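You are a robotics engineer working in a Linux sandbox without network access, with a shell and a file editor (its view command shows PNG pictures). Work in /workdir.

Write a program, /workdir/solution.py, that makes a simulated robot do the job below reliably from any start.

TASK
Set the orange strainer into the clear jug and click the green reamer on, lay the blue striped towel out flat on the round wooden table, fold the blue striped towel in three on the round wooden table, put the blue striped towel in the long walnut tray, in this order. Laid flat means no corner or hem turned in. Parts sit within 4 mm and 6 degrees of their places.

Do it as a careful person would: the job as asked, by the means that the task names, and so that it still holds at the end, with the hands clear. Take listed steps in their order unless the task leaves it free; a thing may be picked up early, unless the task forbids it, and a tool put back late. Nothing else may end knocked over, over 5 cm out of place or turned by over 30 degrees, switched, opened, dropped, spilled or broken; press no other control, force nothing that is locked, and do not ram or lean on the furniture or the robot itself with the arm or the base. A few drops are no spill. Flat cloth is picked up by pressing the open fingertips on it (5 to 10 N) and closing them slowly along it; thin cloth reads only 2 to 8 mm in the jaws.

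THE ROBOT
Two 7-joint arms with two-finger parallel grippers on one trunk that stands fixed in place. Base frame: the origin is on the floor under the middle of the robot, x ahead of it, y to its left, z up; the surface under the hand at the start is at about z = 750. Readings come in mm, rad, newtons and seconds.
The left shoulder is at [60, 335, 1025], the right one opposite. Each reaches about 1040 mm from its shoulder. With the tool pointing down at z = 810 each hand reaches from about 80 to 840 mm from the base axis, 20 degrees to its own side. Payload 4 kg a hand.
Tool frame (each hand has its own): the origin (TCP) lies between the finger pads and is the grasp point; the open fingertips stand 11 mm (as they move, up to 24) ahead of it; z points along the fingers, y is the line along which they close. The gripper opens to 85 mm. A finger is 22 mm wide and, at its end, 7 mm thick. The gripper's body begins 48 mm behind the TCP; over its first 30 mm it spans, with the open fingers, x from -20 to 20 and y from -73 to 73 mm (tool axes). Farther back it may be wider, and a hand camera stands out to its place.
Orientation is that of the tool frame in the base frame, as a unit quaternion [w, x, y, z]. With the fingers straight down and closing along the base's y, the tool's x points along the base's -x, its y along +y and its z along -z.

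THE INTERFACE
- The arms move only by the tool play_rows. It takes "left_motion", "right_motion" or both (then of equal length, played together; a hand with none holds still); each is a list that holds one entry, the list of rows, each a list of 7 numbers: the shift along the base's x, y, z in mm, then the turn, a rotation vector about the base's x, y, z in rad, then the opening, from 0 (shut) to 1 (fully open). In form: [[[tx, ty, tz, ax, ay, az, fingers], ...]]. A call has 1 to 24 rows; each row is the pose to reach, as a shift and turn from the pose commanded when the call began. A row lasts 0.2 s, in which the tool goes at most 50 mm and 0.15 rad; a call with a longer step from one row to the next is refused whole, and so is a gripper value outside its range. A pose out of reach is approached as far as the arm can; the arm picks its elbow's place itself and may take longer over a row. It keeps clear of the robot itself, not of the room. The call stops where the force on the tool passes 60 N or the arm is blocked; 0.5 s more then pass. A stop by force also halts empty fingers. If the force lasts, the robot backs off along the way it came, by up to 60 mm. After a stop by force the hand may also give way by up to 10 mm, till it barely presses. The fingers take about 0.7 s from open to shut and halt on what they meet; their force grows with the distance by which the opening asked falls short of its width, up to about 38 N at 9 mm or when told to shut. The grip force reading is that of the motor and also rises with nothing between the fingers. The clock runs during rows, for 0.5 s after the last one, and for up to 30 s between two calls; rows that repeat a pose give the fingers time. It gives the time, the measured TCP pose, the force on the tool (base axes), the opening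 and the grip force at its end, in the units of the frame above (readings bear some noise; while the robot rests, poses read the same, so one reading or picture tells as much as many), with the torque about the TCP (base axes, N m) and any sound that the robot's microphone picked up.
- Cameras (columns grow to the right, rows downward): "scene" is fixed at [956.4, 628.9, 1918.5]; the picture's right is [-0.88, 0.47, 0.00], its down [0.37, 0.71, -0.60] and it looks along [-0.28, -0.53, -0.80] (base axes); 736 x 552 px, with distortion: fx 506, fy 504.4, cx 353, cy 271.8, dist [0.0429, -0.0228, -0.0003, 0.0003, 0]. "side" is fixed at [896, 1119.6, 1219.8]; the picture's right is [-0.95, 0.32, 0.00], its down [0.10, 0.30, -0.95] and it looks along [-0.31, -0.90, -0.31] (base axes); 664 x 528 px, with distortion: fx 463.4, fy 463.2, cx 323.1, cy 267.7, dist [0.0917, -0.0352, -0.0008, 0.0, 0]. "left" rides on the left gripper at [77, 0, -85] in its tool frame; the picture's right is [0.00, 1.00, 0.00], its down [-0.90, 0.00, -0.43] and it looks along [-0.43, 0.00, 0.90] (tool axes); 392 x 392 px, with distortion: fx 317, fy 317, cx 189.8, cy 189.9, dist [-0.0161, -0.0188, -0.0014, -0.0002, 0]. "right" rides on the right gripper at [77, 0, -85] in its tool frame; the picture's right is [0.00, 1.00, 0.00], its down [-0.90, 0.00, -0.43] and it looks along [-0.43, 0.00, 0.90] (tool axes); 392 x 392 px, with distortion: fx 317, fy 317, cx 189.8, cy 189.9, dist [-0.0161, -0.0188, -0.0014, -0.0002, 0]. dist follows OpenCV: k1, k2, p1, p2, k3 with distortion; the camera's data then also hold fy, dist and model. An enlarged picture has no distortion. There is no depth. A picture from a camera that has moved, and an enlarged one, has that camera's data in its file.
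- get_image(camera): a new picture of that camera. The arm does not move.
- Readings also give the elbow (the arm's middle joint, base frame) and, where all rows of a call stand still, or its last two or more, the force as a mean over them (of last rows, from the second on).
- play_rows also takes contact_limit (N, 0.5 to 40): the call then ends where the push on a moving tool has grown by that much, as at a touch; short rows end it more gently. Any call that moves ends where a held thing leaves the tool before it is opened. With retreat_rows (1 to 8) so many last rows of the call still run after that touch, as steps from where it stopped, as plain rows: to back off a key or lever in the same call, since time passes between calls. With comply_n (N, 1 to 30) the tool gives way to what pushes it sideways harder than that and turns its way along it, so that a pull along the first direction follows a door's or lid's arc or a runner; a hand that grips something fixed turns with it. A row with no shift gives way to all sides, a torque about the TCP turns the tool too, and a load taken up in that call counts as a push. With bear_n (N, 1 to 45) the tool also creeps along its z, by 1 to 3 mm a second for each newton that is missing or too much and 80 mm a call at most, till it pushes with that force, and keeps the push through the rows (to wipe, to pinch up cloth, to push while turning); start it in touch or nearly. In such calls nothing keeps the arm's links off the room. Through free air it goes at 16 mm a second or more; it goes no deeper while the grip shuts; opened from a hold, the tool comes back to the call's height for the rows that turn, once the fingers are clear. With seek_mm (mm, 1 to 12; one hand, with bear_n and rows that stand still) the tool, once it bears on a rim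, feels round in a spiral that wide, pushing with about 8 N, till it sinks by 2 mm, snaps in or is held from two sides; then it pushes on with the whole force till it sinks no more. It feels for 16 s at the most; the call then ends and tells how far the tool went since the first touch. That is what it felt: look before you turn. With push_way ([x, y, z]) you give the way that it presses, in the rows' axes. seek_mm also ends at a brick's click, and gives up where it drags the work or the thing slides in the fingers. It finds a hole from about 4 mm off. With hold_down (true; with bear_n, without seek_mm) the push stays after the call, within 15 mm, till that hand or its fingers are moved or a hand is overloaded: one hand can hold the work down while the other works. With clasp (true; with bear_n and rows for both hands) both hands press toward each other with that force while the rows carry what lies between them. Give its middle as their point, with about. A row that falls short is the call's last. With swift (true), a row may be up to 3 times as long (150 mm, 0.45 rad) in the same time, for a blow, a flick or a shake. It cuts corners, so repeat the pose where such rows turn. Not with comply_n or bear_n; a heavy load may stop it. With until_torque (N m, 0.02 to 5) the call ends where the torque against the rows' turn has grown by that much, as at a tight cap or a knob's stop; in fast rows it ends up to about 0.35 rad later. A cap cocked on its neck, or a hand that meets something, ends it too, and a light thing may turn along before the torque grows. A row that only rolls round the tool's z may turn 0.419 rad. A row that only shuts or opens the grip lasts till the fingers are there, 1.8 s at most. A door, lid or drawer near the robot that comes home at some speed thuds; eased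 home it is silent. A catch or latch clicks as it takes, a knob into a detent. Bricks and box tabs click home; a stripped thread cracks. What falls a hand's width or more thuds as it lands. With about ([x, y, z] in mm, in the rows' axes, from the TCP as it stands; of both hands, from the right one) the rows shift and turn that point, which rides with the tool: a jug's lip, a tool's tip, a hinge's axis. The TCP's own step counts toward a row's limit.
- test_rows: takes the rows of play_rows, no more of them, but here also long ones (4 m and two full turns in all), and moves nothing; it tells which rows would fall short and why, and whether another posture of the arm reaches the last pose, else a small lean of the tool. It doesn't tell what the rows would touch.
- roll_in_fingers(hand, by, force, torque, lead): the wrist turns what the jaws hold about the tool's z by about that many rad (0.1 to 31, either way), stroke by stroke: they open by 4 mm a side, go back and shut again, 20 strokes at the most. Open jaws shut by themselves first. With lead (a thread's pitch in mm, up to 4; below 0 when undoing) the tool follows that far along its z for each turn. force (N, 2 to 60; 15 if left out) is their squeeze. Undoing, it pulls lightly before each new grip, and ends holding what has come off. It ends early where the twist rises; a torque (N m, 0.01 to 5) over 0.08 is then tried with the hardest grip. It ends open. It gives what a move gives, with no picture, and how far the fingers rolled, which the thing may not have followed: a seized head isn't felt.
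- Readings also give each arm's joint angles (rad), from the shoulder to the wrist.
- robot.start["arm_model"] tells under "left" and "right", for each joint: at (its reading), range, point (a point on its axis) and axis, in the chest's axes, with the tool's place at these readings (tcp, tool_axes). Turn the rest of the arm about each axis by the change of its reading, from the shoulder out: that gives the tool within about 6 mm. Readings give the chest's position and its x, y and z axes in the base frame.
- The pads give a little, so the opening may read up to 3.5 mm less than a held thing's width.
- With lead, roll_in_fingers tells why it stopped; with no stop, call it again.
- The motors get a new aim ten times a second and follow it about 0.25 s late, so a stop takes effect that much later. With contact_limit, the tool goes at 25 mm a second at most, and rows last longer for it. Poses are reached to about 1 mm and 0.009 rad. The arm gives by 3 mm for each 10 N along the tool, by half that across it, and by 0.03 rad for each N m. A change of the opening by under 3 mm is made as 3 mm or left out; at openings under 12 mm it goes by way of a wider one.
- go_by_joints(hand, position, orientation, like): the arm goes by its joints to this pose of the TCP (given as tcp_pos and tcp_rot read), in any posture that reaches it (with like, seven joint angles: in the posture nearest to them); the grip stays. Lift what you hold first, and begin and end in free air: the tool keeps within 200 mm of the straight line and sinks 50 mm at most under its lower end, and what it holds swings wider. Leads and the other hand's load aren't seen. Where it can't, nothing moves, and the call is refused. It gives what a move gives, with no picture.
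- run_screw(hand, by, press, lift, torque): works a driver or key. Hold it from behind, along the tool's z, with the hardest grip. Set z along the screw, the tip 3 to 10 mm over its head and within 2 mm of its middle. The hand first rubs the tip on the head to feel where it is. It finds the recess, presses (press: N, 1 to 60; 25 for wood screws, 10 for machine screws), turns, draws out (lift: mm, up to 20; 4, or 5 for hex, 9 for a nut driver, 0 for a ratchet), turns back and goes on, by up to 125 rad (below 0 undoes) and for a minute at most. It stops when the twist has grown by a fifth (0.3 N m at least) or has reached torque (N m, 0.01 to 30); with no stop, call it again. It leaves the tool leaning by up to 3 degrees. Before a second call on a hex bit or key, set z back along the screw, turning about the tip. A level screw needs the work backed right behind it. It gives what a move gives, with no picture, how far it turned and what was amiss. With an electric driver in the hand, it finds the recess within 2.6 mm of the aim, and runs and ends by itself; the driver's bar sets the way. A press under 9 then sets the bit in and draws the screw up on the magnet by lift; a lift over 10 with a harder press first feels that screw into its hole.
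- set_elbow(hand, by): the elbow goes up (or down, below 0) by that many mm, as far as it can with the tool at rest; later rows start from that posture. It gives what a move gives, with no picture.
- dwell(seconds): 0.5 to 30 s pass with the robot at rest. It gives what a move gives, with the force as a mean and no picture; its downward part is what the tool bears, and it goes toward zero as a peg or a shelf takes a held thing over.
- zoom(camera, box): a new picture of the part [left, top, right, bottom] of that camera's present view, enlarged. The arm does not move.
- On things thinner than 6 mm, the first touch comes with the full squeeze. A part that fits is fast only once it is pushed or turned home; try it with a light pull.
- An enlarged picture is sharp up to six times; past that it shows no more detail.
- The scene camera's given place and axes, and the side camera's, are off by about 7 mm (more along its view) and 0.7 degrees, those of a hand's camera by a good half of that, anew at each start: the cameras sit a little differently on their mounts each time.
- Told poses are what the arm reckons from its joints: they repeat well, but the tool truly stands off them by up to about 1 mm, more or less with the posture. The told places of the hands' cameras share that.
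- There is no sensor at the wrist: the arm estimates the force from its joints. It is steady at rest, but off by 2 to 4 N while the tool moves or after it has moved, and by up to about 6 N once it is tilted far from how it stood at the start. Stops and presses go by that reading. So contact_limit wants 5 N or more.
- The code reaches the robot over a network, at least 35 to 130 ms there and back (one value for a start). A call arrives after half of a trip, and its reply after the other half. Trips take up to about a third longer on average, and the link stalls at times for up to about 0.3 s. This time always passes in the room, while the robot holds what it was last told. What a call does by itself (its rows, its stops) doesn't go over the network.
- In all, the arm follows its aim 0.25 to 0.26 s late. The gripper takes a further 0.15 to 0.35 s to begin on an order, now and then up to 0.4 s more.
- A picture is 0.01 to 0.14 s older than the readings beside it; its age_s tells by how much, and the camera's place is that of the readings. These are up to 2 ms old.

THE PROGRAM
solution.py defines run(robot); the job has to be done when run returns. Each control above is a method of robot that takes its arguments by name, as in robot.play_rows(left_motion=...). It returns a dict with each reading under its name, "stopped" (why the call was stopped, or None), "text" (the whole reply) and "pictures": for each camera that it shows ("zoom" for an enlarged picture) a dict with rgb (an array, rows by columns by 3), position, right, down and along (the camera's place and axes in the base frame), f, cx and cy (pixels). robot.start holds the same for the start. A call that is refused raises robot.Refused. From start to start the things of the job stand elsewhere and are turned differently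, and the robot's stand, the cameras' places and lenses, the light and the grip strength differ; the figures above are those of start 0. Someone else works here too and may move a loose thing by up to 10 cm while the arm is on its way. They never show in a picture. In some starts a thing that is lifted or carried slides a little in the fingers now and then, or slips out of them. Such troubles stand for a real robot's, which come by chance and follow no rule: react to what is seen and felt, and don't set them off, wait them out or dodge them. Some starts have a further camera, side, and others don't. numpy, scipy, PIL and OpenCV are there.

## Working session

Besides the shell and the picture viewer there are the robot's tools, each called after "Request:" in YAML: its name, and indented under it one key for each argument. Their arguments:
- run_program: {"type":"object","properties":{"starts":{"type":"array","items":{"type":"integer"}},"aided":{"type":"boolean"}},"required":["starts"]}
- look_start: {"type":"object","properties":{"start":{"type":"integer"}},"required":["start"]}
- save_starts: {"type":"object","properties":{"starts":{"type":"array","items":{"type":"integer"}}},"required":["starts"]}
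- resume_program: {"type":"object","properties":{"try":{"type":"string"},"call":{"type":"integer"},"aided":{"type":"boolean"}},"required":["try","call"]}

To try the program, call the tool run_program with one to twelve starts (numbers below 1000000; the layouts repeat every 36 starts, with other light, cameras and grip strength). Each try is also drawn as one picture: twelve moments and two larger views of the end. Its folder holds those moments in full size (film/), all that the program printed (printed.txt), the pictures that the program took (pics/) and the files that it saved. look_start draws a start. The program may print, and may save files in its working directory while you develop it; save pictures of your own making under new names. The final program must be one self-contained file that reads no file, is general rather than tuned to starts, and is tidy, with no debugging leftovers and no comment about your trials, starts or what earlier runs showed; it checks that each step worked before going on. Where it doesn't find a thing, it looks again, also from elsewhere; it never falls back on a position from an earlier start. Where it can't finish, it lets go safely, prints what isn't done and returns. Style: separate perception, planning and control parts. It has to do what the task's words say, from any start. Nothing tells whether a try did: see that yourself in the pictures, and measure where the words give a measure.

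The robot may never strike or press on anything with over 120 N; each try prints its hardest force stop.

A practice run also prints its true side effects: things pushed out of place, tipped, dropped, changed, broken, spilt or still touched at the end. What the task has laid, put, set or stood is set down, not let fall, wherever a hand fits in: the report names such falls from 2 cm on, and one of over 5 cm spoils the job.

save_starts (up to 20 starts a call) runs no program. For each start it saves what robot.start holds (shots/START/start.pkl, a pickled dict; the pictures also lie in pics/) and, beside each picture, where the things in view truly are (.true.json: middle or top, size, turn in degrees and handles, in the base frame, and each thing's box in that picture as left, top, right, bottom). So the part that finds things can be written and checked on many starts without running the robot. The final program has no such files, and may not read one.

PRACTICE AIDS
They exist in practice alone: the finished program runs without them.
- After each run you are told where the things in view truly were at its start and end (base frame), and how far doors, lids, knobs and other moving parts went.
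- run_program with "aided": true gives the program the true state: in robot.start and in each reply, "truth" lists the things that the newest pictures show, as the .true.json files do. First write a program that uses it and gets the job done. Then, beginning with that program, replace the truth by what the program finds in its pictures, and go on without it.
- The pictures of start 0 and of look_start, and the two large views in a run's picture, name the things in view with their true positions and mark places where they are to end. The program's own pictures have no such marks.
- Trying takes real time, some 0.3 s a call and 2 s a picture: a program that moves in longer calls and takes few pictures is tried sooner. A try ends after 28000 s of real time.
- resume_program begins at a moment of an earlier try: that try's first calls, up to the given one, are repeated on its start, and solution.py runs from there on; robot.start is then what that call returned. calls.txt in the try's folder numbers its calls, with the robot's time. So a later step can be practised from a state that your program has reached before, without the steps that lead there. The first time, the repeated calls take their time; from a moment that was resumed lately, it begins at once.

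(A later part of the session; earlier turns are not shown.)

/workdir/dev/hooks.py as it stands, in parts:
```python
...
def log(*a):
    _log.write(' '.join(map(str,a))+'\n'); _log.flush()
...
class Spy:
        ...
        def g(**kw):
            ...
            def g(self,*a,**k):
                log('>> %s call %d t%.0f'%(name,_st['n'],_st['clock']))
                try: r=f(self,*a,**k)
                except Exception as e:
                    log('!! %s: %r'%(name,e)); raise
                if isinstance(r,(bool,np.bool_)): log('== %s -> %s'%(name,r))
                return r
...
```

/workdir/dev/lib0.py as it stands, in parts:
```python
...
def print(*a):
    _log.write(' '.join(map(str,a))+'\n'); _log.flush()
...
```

```bash
cd /workdir && cat > tools/pinches.py <<'E'
import sys,glob,re
for d in sorted(glob.glob('/workdir/runs/%s_*'%sys.argv[1])):
    L=open(d+'/log.txt').read().split('\n'); out=[]
    for i,l in enumerate(L):
        if l.startswith('>> pinch'):
            j=i+1
            while j<len(L) and L[j].startswith('   '): j+=1
            rows=[x for x in L[i+1:j] if ' n' in x[:18] and 'F[' in x]
            f=lambda x:'+'.join('%s%s/%s'%m for m in re.findall(r'\| ([lr]) \[.*?\] w([\d.]+) g(\d+)',x))
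            if len(rows)>2: out.append('[%s>%s]'%(f(rows[-2]),f(rows[-1])))
        elif l.startswith('## shape') and float(l.split()[3][1:])>.8: out.append('#%s:%s'%(l.split()[2],l.split()[5]))
    print(d[14:],' '.join(out))
E
python3 tools/pinches.py 042; python3 tools/pinches.py 041 | cut -c1-420
```

```text
042_start0 [r4.0/38>r4.0/38] [l4.0/6>l2.4/38] [r2.4/37>r2.4/38] #4:q442x290/10 #5:q443x291/7 #6:q445x292/8 [l2.9/4+r2.9/4>l2.4/38+r2.4/38] #7:q439x294/25 #8:q440x296/7 [l2.9/16+r2.9/9>l2.4/16+r2.4/8] #9:q393x296/14 #10:q392x296/12
042_start1 [r7.3/34>r6.5/30] [r4.4/4>r2.3/38] [r2.9/9>r2.9/9] [r4.7/4>r2.3/38]
042_start12 [r10.1/24>r9.4/23] [l3.8/3>l2.4/25] [r3.8/5>r3.1/3] #4:q413x287/14 #5:q443x290/7 [l2.8/5+r3.1/4>l2.8/4+r2.8/4] #6:q408x295/12 #7:q447x295/7 [l3.5/6+r8.0/23>l3.5/5+r8.0/22] #8:q422x296/19
042_start13 [r11.1/30>r10.8/29] [l4.3/6>l2.4/29] [r5.9/9>r2.4/30] #4:q441x294/31 #5:q444x294/30 [l2.7/9+r4.1/11>l2.7/9+r3.5/10] #6:q395x294/20 #7:q395x286/21 #8:q395x294/19 [l12.7/0+r18.1/22>l3.2/8+r5.9/30] #9:q395x299/26 #10:q398x298/30 #11:q395x298/22
042_start2 [r10.8/34>r10.4/34] [l2.8/9>l2.8/9] [r3.6/4>r2.4/34] #4:q443x291/9 #5:q446x293/6 [l2.8/7+r2.4/34>l2.8/6+r2.4/34] #6:q418x295/12 #7:q447x297/10 [l2.4/34+r3.6/5>l2.4/33+r3.6/4] #8:q442x297/13
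042_start24 [r10.4/28>r10.0/29] [l5.2/4>l3.2/29] [l4.4/6+r3.2/4>l2.0/29+r2.8/4] #6:q416x284/8 #7:q446x295/17 #8:q446x295/17 [l3.6/4+r4.4/28>l2.4/29+r4.0/29] #9:q440x294/15 #10:q448x296/17
042_start3 [r12.0/21>r11.6/21] [l3.2/10>l2.8/8] [r4.4/4>r2.4/22] #4:q440x291/7 #5:q440x291/4 [l2.4/6+r3.2/6>l2.0/5+r2.8/6] #6:q437x291/12 #7:q441x290/9 [l2.4/22+r2.4/22>l2.4/22+r2.4/22] #8:q413x294/9
042_start4 [r4.3/42>r4.3/41] [l4.9/10>l4.3/7] [r4.1/42>r4.1/42] [l4.3/11>l4.1/9] [r6.1/42>r6.1/41]
041_start0 [r2.9/6>r2.9/6] [l2.4/6>l2.4/7] [l3.2/12+r2.9/9>l3.2/12+r2.9/10] #5:q417x269/46 [l2.4/38+r3.2/8>l2.4/38+r3.2/9] #6:q420x294/22 #7:q443x294/16 [l2.9/13+r2.4/13>l2.9/13+r1.9/13] #8:q442x296/14 #9:q444x296/13 [l1.9/38+r2.4/38>l1.9/38+r2.4/38] #10:q406x294/10 #11:q403x298/9 [l3.5/8+r4.0/4>l3.5/7+r2.4/38]
041_start1 [r2.3/5>r2.3/5] [l2.9/5>l2.3/4] [r2.3/37>r2.3/38] [r3.6/7>r3.6/7] [r2.3/38>r2.3/38] [l8.1/33>l7.5/32] [l2.9/38+r2.9/10>l2.9/38+r2.3/10] #10:q443x290/16 #11:q446x291/15
041_start12 [r2.4/5>r2.4/5] [l2.8/4>l2.8/3] [l11.2/24+r3.5/4>l11.2/23+r2.8/3] #5:q436x290/17 #6:q442x291/7 #7:q445x291/5 [l2.8/5+r3.1/4>l2.8/5+r2.8/3] #8:q396x294/48 #9:q424x294/12 [l3.1/11+r3.1/4>l2.8/9+r3.1/5] #10:q413x296/11 #11:q423x296/10 [l2.8/5+r2.4/25>l2.8/5+r2.4/25] #12:q397x296/47
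041_start13 [r2.7/6>r2.7/6] [l0.0/2>l0.0/0] [r2.4/13>r2.4/12] [l4.1/30>l4.1/30] [l4.3/6+r2.7/6>l3.5/4+r2.7/7] [l2.7/4+r4.3/3>l2.7/5+r3.2/30] #7:q428x289/31 #8:q419x297/18 [l3.2/29+r3.5/6>l2.7/30+r3.2/4] #9:q425x287/36 [l3.2/4+r3.2/7>l2.7/4+r2.7/6] #10:q408x297/28
041_start2 [r3.6/6>r3.6/5] [l0.0/28>l0.0/27] [r2.4/34>r2.4/34] [l3.6/5>l2.0/34] [r2.4/34>r2.4/33] [l2.8/4>l2.8/4] [l3.6/4+r2.8/7>l3.2/4+r2.8/7] [l4.8/9+r2.4/8>l4.4/8+r2.4/8] [r2.4/34>r2.4/34] [l2.0/34>l2.0/34]
041_start24 [r3.2/8>r3.2/8] [l2.0/9>l2.0/8] [l4.0/8+r2.8/8>l2.8/5+r2.8/8] [l2.4/28+r2.0/29>l2.4/29+r2.0/29] #5:q423x276/34 #6:q441x295/16 [l2.4/29+r3.2/7>l2.4/29+r2.8/6] #7:q442x292/22 #8:q441x295/19 #9:q443x297/34 #10:q442x299/28 [l3.2/4+r8.0/20>l2.8/3+r2.8/5] #11:q441x299/34 #12:q444x299/37 #13:q444x299/37 #14:q447x297/36
041_start3 [r3.2/22>r3.2/21] [r2.4/21>r2.4/22] [l3.2/4>l2.8/3] [l2.4/22+r3.2/3>l2.4/21+r3.2/3] #7:q400x298/25 #8:q439x299/23 #9:q438x300/21 [l4.0/8+r7.2/9>l3.2/6+r2.0/22] #10:q440x289/31 #11:q440x289/18 [l4.4/4+r2.4/22>l2.4/22+r2.4/22] #12:q417x289/21 #13:q443x289/24 #14:q440x288/24
041_start7 [r2.7/43>r2.7/43] [l2.4/43>l2.4/43] [l3.7/6+r2.0/6>l2.4/43+r2.0/5] [l5.1/6+r1.7/43>l0.0/34+r1.7/43] #5:q438x253/45 [r2.0/43>r2.0/43] [l2.7/43>l2.7/42] [l4.1/5+r2.7/9>l4.1/5+r2.7/9] [l1.7/43+r2.4/5>l1.7/43+r2.0/4] #9:q413x269/21 [r3.7/4>r3.7/4] [l2.7/4>l2.0/43]
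```

```bash
cd /workdir && wc -l src/*.py && cat src/00_head.py && cat src/54_towel.py
```

```text
  113 src/00_head.py
  113 src/20_camera.py
  190 src/21_things.py
  182 src/22_towel.py
  278 src/30_planning.py
  141 src/40_control.py
   81 src/50_base.py
  252 src/52_press.py
  340 src/54_towel.py
 1690 total
"""Assemble the citrus press, then flatten the striped towel, fold it in three and put it in the tray.

The file has four parts: perception (pictures to places and shapes), planning (places to hand
poses and paths), control (paths to robot calls) and the task steps, which join them.
Lengths are in mm and angles in degrees, in the robot's base frame.
"""
import re
from contextlib import contextmanager, suppress
from dataclasses import dataclass, replace

import cv2
import numpy as np
from scipy.ndimage import gaussian_filter1d, map_coordinates
from scipy.optimize import least_squares
from scipy.signal import fftconvolve
from scipy.spatial.distance import cdist
from scipy.spatial.transform import Rotation

HANDS = ("left", "right")
OTHER = {"left": "right", "right": "left"}
SIDE = {"left": 1, "right": -1}
UP = np.array([0.0, 0.0, 1.0])

# Sizes of the things.
TABLE_Z, TABLE_RADIUS = 750.0, 505.0
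TOWEL_LENGTH, TOWEL_WIDTH, CLOTH_THICKNESS = 450.0, 300.0, 2.5
TOWEL_AREA = TOWEL_LENGTH * TOWEL_WIDTH
WALNUT_TRAY = dict(size=(370.0, 220.0), height=25.0, wall=5.0)
PRESS_TRAY = dict(size=(180.0, 180.0), height=12.0, wall=4.0)

# Sizes of a hand, in its tool frame.
FULL_OPENING = 85.0
FINGERTIP = 24.0
WRIST = 309.6
CAMERA_PLACE = np.array([77.0, 0.0, -85.0])
CAMERA_AXIS = np.array([-0.43, 0.0, 0.903])


class StepFailed(Exception):
    """A step did not go as planned; it may be tried anew after a fresh look."""


class NoWay(StepFailed):
    """No pose serves for a step, which therefore was not begun."""


class Slipped(StepFailed):
    """What a hand held has left it."""


def vec(*values):
    return np.array(values, float)


def norm(v):
    return np.linalg.norm(v, axis=-1)


def unit(v):
    return np.asarray(v, float) / max(norm(v), 1e-9)


def direction(angle):
    return np.stack([np.cos(np.radians(angle)), np.sin(np.radians(angle))], axis=-1)


def angle_of(v):
    return np.degrees(np.arctan2(v[..., 1], v[..., 0]))


def left_of(v):
    return np.stack([-v[..., 1], v[..., 0]], axis=-1)


def wrap(angle, period=360.0):
    return (angle + period / 2) % period - period / 2


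def at_height(place, z):
    return vec(place[0], place[1], z)


@dataclass
class Block:
    """An upright prism with rounded corners. With a wall it is a tray, whose floor is as thick as that wall."""
    centre: np.ndarray
    size: tuple
    angle: float
    top: float
    rounding: float = 15.0
    wall: float = 0.0

    @staticmethod
    def cylinder(centre, radius, top):
        return Block(np.asarray(centre[:2], float), (2 * radius, 2 * radius), 0.0, top, radius)

    def local(self, points):
        axis, offset = direction(self.angle), points[..., :2] - self.centre
        return np.stack([offset @ axis, offset @ left_of(axis)], axis=-1)

    def gap_in_plan(self, points):
        """Distance of points from the footprint, below zero inside it."""
        excess = np.abs(self.local(points)) - (np.array(self.size) / 2 - self.rounding)
        return norm(np.maximum(excess, 0)) + np.minimum(excess.max(axis=-1), 0) - self.rounding

    def gap(self, points):
        """Distance of points from the prism or, of a tray, from its wall."""
        aside, above = self.gap_in_plan(points), points[..., 2] - self.top
        if self.wall:
            aside = np.maximum(aside, -aside - self.wall)
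        return np.hypot(np.maximum(aside, 0), np.maximum(above, 0)) + np.minimum(np.maximum(aside, above), 0)


PINCH_OPENING, PINCH_FORCE, PINCH_INSET = 46.0, 7.0, 20.0
GATHERED_OPENING, RELEASE_OPENING = 13.0, 62.0
DIAGONAL = float(np.hypot(TOWEL_LENGTH, TOWEL_WIDTH))
DIAGONAL_ANGLE = float(np.degrees(np.arctan2(TOWEL_LENGTH, TOWEL_WIDTH)))  # from a short hem
HEM_SPAN = TOWEL_WIDTH - 2 * PINCH_INSET
THIRD = TOWEL_LENGTH / 3
HANGING_LENGTH = TOWEL_LENGTH - PINCH_INSET - PINCH_OPENING / 2  # of the cloth below fingers that hold a short hem
HEM_RELEASE_HEIGHT, HEM_LEAN, PULL = 18.0, 40.0, 48.0
STRIP_OPENING, STRIP_INSET, STRIP_STAGES = 70.0, 32.0, (46.0, 22.0)


class TowelWork:
    """Flattens, folds and stows the towel."""

    def __init__(self, place):
        self.place, self.arms, self.planner = place, place.arms, place.planner
        self.lane = choose_lane(place.table_centre, self.planner.obstacles.values())
        self.expected, self.let_go_at = self.lane.at(200), None
        self.to_diagonal = {}  # for each hand, the angle from its heading to the diagonal from the corner it holds
        self.done, self.vain_lays, self.pull_way = 0, 0, 0

    # ---------------------------------------------------------------- looking

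    def shape_in(self, views, target):
        return TowelShape(views, target, self.planner.surface(target) + 2, self.planner.obstacles["press tray"])

    def observe(self):
        """The towel's shape from two slants, so that no glare hides a hem."""
        target, back = self.expected, at_height(self.lane.axis, 0)
        for distance in (560, 640, 640):
            views = [self.place.look("right", target - back * shift, distance, self.lane.angle, slant)
                     for shift, slant in ((0, 0), (60, 16))]
            shape = self.shape_in(views, target)
            if not shape.cut.any():
                break
            target = at_height((shape.centre + shape.outline[shape.cut].mean(axis=0)) / 2, TABLE_Z)
        return shape

    def observe_near(self, hand, target):
        """The part of the towel round a target, seen by one hand while the other holds on."""
        views = [self.place.look(hand, target, 300, self.planner.bearing(hand, target), slant) for slant in (8, 26)]
        return self.shape_in(views, target)

    # ---------------------------------------------------------------- gripping and letting go

    def pinch(self, grips, stages=(GATHERED_OPENING,)):
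        """Presses the open fingertips on the cloth, shuts them by stages and lifts the cloth a little."""
        self.place.travel({hand: altered(grip, (0, 0, 28)) for hand, grip in grips.items()})
        self.arms.press_down(grips, PINCH_FORCE)
        for opening in stages:
            self.arms.set_opening(grips, opening)
            excess = {hand: self.arms.force(hand)[2] - PINCH_FORCE * (opening != stages[-1]) for hand in grips}
            self.arms.move({hand: altered(self.arms.pose[hand], (0, 0, 0.5 * GIVE * excess[hand])) for hand in grips})
        self.arms.set_opening(grips, 0.0)
        self.arms.shift(grips, (0, 0, 25), SLOW)
        if not all(self.arms.holds(hand) for hand in grips):
            raise StepFailed("a pinch missed the cloth")

    def let_go(self, hands, height=6.0):
        """Lowers what the hands hold to just over the table, opens them and draws them back off it."""
        z = max(self.planner.surface(self.arms.pose[hand]) for hand in hands) + height
        low = {hand: fingertips_at(self.arms.pose[hand], z) for hand in hands}
        self.arms.move(low, SLOW)
        opened = {hand: altered(pose, opening=RELEASE_OPENING) for hand, pose in low.items()}
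        raised = {hand: max(pose, fingertips_at(pose, z), key=lambda p: p[HEIGHT]) for hand, pose in opened.items()}
        self.arms.move(raised, rest=4)
        self.arms.move({hand: altered(pose, 25 * UP - 35 * tool_axes(pose)[:, 2]) for hand, pose in raised.items()}, 20)
        self.let_go_at = np.mean([pose[:2] for pose in low.values()], axis=0)

    def pinch_corner(self, hand, corner, best=None):
        """Pinches a corner across its short hem, of the two ways round rather that nearer to the heading `best`.

        With none given, it is the way that lets the wrist hold the diagonal toward the other hand.
        """
        across = near_axis(corner.heading(0), 15)
        best = corner.heading(90) + 90 * SIDE[hand] if best is None else best
        grip = self.place.choose(hand, self.planner.presses(
            hand, corner.place + PINCH_INSET * np.sqrt(2) * corner.inward, PINCH_OPENING,
            lambda yaw: across(yaw) + 2.0 * (np.abs(wrap(yaw - best)) > 90)))
        self.pinch({hand: grip})
        self.to_diagonal[hand] = corner.heading(DIAGONAL_ANGLE) - grip[YAW]

    def hem_grips(self, hem):
        """Pinches at the two ends of a hem that close across it, the left hand's at the end more to the left."""
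        along = unit(hem.right - hem.left)
        ends = [(hem.left, along, hem.inward_left), (hem.right, -along, hem.inward_right)]
        ends.sort(key=lambda end: -end[0] @ left_of(self.lane.axis))
        choices = {}
        for hand, (corner, along, inward) in zip(HANDS, ends):
            across = near_axis(angle_of(left_of(unit(inward + 0.25 * along))), 25)
            choices[hand] = self.planner.presses(
                hand, corner + PINCH_INSET * (along + inward), PINCH_OPENING,
                lambda yaw: across(yaw) + (hand == "left") * (direction(yaw) @ along < 0))
        return self.planner.best_pair(choices)

    def held_line(self):
        return (self.arms.pose["left"] - self.arms.pose["right"])[:2]

    def carry_between(self, stations, span, across, step=CARRY, to_line=None, lean=None):
        """Carries the cloth between both hands through stations, with the line between them turned to `across`.

        The fingers' faces come to lie along that line, or at the angles `to_line`, and may end with a given lean.
        """
        start, line = (self.arms.pose["left"] + self.arms.pose["right"])[PLACE] / 2, self.held_line()
        turn = wrap(across - angle_of(line))
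        middles = [start + (stations[0] - start) * share for share in (0.25, 0.5, 0.75)] + list(stations)
        shares = [0.25, 0.5, 0.75] + [1.0] * len(stations)
        halves = [direction(angle_of(line) + share * turn) * (norm(line) + share * (span - norm(line))) / 2
                  for share in shares]
        waypoints = {}
        for hand in HANDS:
            pose, inward = self.arms.pose[hand], across + 180 * (hand == "left")
            miss = inward - pose[YAW] - turn
            yaw = pose[YAW] + turn + (wrap(miss - to_line[hand]) if to_line else wrap(miss, 180))
            yaw = self.within_roll(hand, yaw, stations[-1][:2] + SIDE[hand] * halves[-1])
            waypoints[hand] = [altered(pose, SIDE[hand] * half, place=middle, yaw=pose[YAW] + share * (yaw - pose[YAW]))
                               for middle, half, share in zip(middles, halves, shares)]
        if lean is not None:
            ends = self.planner.best_pair({hand: self.planner.leaning(waypoints[hand][-1], lean) for hand in HANDS})
            waypoints = {hand: waypoints[hand][:-1] + [ends[hand]] for hand in HANDS}
        self.place.carry(waypoints, step, keep_end=lean is not None)

    def within_roll(self, hand, yaw, place):
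        bearing = self.planner.bearing(hand, place)
        return float(np.clip(yaw, bearing - 115, bearing + 115))

    # ---------------------------------------------------------------- laying flat

    def take_any_corner(self, shape):
        """Pinches the best of the corners that the right hand reaches; one that was just held comes last."""
        def merit(corner):
            just_held = self.let_go_at is not None and norm(corner.place - self.let_go_at) < 120
            return norm(corner.place - shape.centre) + 60 * corner.hemmed - 300 * just_held

        for corner in sorted(shape.corners, key=merit, reverse=True):
            with suppress(NoWay):
                return self.pinch_corner("right", corner)
        raise StepFailed("no corner of the towel is in reach")

    def draw_out(self):
        """Hangs the towel from the right hand and lays it along the lane's diagonal; returns the way it trails."""
        top, end = self.lane.at(15, 150, DIAGONAL + 25), self.lane.at(470, -125, 20)
        pose, trail = self.arms.pose["right"], unit((top - end)[:2])
        hanging = altered(pose, place=top, yaw=self.within_roll(
            "right", wrap(angle_of(trail) - self.to_diagonal["right"]), end))
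        self.place.carry({"right": [altered(pose, place=(pose[PLACE] + top) / 2), hanging]})
        self.shake("right")
        self.place.carry({"right": [altered(hanging, place=end)]})
        return trail

    def shake(self, hand):
        pose = self.arms.pose[hand]
        strokes = [altered(pose, (0, 0, rise)) for rise in (-60, -60, 10, 10, -60, -60, 10, 10, 0)]
        self.arms.move({hand: strokes}, step=100, swift=True, rest=3)

    def find_trailing_corner(self, trail):
        """The end that trails from the right hand, if it is far enough from it for the opposite corner."""
        held = self.arms.pose["right"][:2]
        corner = self.observe_near("left", at_height(held + trail * 440, TABLE_Z)).farthest_from(held)
        if norm(corner.place - held) < 380:
            raise StepFailed("the towel has not come open")
        return corner

    def spread(self, most):
        """Draws the hands apart till the cloth between them is taut, and eases it again."""
        line = self.held_line()
        apart = unit(line) * max(most - norm(line), 1) / 2
        if self.arms.move({hand: altered(self.arms.pose[hand], SIDE[hand] * apart) for hand in HANDS},
                          step=5, contact_limit=5):
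            return norm(self.held_line()) - 14
        return norm(self.held_line()) - 4

    def lay_doubled(self):
        """Lays the towel down doubled along the held diagonal, so that its two other corners lie open."""
        across = self.lane.angle + 90
        self.carry_between([self.lane.at(335, -15, 310)], norm(self.held_line()) - 5, across, to_line=self.to_diagonal)
        span = self.spread(490)
        self.carry_between([self.lane.at(325, -15, 270), self.lane.at(50, -15, 25)], span, across,
                           to_line=self.to_diagonal)

    def find_other_end(self, hand, held):
        """The free corner of the short hem that runs outward from a held corner of the doubled towel."""
        expected = held + 270 * direction(self.lane.angle + SIDE[hand] * (90 - DIAGONAL_ANGLE))
        for corner in sorted(self.observe_near(hand, at_height(expected, TABLE_Z)).corners,
                             key=lambda corner: norm(corner.place - expected)):
            if 215 < norm(held - corner.place) < 320 and abs(wrap(corner.heading(0) - angle_of(held - corner.place))) < 25:
                return corner
        raise StepFailed("the other end of the short hem was not found")

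    def open_from_heap(self, shape):
        """Goes from one corner to the opposite one, then to both ends of a short hem, and lays the towel out."""
        self.take_any_corner(shape)
        corner = self.find_trailing_corner(self.draw_out())
        self.pinch_corner("left", corner)
        self.lay_doubled()
        free = "right" if corner.hem_side > 0 else "left"  # the other hand's short hem has come to lie on top
        self.let_go([free])
        self.pinch_corner(free, self.find_other_end(free, self.arms.pose[OTHER[free]][:2]), self.lane.angle)
        self.lay_outward()

    def lay_hem(self, stations, way):
        span = np.clip(norm(self.held_line()), HEM_SPAN - 8, HEM_SPAN + 15)
        self.carry_between([self.lane.at(along, 0, height) for along, height in stations], span, self.lane.angle + 90,
                           lean=way * HEM_LEAN * self.lane.axis)
        self.let_go(HANDS, HEM_RELEASE_HEIGHT)
        self.pull_way = -way

    def lay_outward(self):
        """Hangs the towel from the held short hem over the lane's near end and lays it away from the robot."""
        hang, end = HANGING_LENGTH, HANGING_LENGTH + 42
        self.lay_hem([(20, hang + 45), (-20, hang + 25), (50, hang - 25), (260, 175), (end - 40, 50), (end, 38)], 1)

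    def lay_inward(self):
        """Hangs the towel from the held short hem over the lane's far end and lays it toward the robot."""
        hang = HANGING_LENGTH
        far = next(along for along in range(500, 0, -10) if all(self.planner.reaches(
            hand, self.lane.at(along, SIDE[hand] * HEM_SPAN / 2, hang + 25)) for hand in HANDS))
        end = np.clip(far - hang - 62, -10, 10)
        self.lay_hem([(far - 60, hang + 45), (far, hang + 25), (far - 70, hang - 25), (far - 280, 175),
                      (end + 40, 50), (end, 38)], -1)

    def pull_straight(self, outline, way):
        """Slides the towel under both hands by one short hem, which pulls out the ridges at the other."""
        axis, (length, width) = direction(outline.angle), outline.size
        spots = {hand: outline.centre + way * (length / 2 - 24) * axis + SIDE[hand] * (width / 2 - 25) * left_of(axis)
                 for hand in HANDS}
        ahead = max(way, 0) * PULL * axis  # the hands lean as the farther end of their stroke demands
        poses = self.planner.best_pair({hand: self.planner.presses(hand, spots[hand] + ahead, 20.0) for hand in HANDS})
        presses = {hand: altered(pose, -ahead) for hand, pose in poses.items()}
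        self.place.travel({hand: altered(pose, (0, 0, 40)) for hand, pose in presses.items()})
        self.arms.press_down(presses, 5)
        self.arms.shift(HANDS, way * PULL * axis, 8)
        self.arms.shift(HANDS, (0, 0, 40), 20)

    def choose_hem(self, shape):
        """The best short hem that both hands can pinch, with those pinches; the one last held comes last."""
        def merit(hem):
            just_held = self.let_go_at is not None and norm(hem.middle - self.let_go_at) < 120
            return min(hem.length, TOWEL_WIDTH - 10) - 70 * just_held + 0.02 * hem.middle[0]

        for hem in sorted((hem for hem in shape.hems() if hem.length > 200), key=merit, reverse=True):
            with suppress(StepFailed):
                return hem, self.hem_grips(hem)
        return None, None

    def flatten_once(self, shape):
        """Does the next thing that opens the towel."""
        nearly_flat, way, self.pull_way = shape.area > 0.87 * TOWEL_AREA, self.pull_way, 0
        self.vain_lays *= not nearly_flat
        if nearly_flat and way:
            return self.pull_straight(shape.rectangle(), way)
        hem, grips = self.choose_hem(shape) if self.vain_lays < 2 else (None, None)
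        if not hem:
            self.vain_lays = 1
            return self.open_from_heap(shape)
        self.vain_lays += 1
        self.pinch(grips)
        if (hem.inward_left + hem.inward_right) @ self.lane.axis < 0:
            self.lay_outward()
        else:
            self.lay_inward()

    # ---------------------------------------------------------------- folding and stowing

    def fold(self, outline):
        """Lifts the towel across its far third's crease and lays that crease on the near hem, in a zigzag."""
        axis, (length, width) = direction(outline.angle), outline.size
        crease = outline.centre + (length / 2 - THIRD) * axis
        self.pinch(self.planner.best_pair({
            hand: self.planner.presses(hand, crease + SIDE[hand] * (width / 2 - PINCH_INSET) * left_of(axis),
                                       PINCH_OPENING, near_axis(outline.angle + 90, 20)) for hand in HANDS}))
        arc = [(60, 80), (150, 110), (230, 70), (2 * THIRD - PINCH_OPENING / 2, 28)]
        self.carry_between([at_height(crease - back * axis, TABLE_Z + rise) for back, rise in arc],
                           norm(self.held_line()), outline.angle + 90, step=20)
        self.let_go(HANDS, 12.0)
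        self.expected = at_height(outline.centre - THIRD * axis, TABLE_Z)

    def stow(self, outline):
        """Hangs the folded towel from its left end and lays it along the tray, away from the robot."""
        tray = self.planner.obstacles["walnut tray"]
        end = left_of(direction(outline.angle))
        spot = outline.centre + (outline.size[1] / 2 - STRIP_INSET) * end
        self.pinch({"right": self.place.choose("right", self.planner.presses(
            "right", spot, STRIP_OPENING, lambda yaw: (wrap(yaw - outline.angle) / 8) ** 2))}, STRIP_STAGES)
        pose, hang = self.arms.pose["right"], TOWEL_WIDTH - STRIP_INSET - STRIP_OPENING / 2
        lifted = altered(pose, place=at_height(outline.centre + 30 * end, TABLE_Z + hang + 90))
        self.place.carry({"right": [altered(pose, (*(-30 * end), 110)), lifted]})
        last = hang - TOWEL_WIDTH / 2 + 12
        stations = [(-135, hang + 80), (-135, hang + 5), (-115, hang - 30), (-20, hang - 130), (last - 25, 50), (last, 30)]
        self.expected = at_height(tray.centre, TABLE_Z)
        self.place.carry({"right": [altered(pose, yaw=tray.angle - 90, place=at_height(
            tray.centre + along * direction(tray.angle), TABLE_Z + tray.wall + height)) for along, height in stations]}, 24)
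        self.let_go(["right"], 14.0)

    # ---------------------------------------------------------------- recovering

    def put_down_what_is_held(self):
        for hand in HANDS:
            if not self.arms.holds(hand):
                pose = self.arms.pose[hand]
                self.arms.move({hand: altered(pose, opening=RELEASE_OPENING)})
                self.place.travel({hand: self.place.rest_pose(hand)})
        holding = [hand for hand in HANDS if self.arms.holds(hand)]
        if not holding:
            return
        if max(self.arms.pose[hand][HEIGHT] for hand in holding) > TABLE_Z + 60:
            offsets = {hand: SIDE[hand] * (min(norm(self.held_line()), 240) / 2 if len(holding) == 2 else 0)
                       for hand in holding}
            self.place.carry({hand: [altered(self.arms.pose[hand], place=self.lane.at(along, left, height))
                                     for along, height in ((40, 520), (330, 30))] for hand, left in offsets.items()})
        self.let_go(holding)

    # ---------------------------------------------------------------- the steps

    def lies_free(self, shape):
        """Whether the towel lies along the lane, wholly on the table and clear of all things."""
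        return (norm(shape.outline - self.place.table_centre).max() < TABLE_RADIUS
                and abs(wrap(shape.rectangle().angle - self.lane.angle, 180)) < 20
                and all(block.gap_in_plan(shape.outline).min() > 0 for block in self.planner.obstacles.values()))

    def next_step(self):
        """Looks at the towel and does what is next; tells whether it was already stowed."""
        shape = self.observe()
        self.expected = self.lane.at(200)
        if self.done and is_folded(shape):
            tray = self.place.relocate_tray("walnut tray", WALNUT_TRAY)
            if self.done == 2 and tray.gap_in_plan(shape.outline).max() < 0:
                self.done = 3
                return True
            if self.lies_free(shape):
                self.done = 2
                self.stow(shape.rectangle())
                return False
        if is_flat(shape) and self.lies_free(shape):
            self.done = 1
            self.fold(shape.rectangle())
        else:
            self.done = 0
            self.flatten_once(shape)
        return False
```

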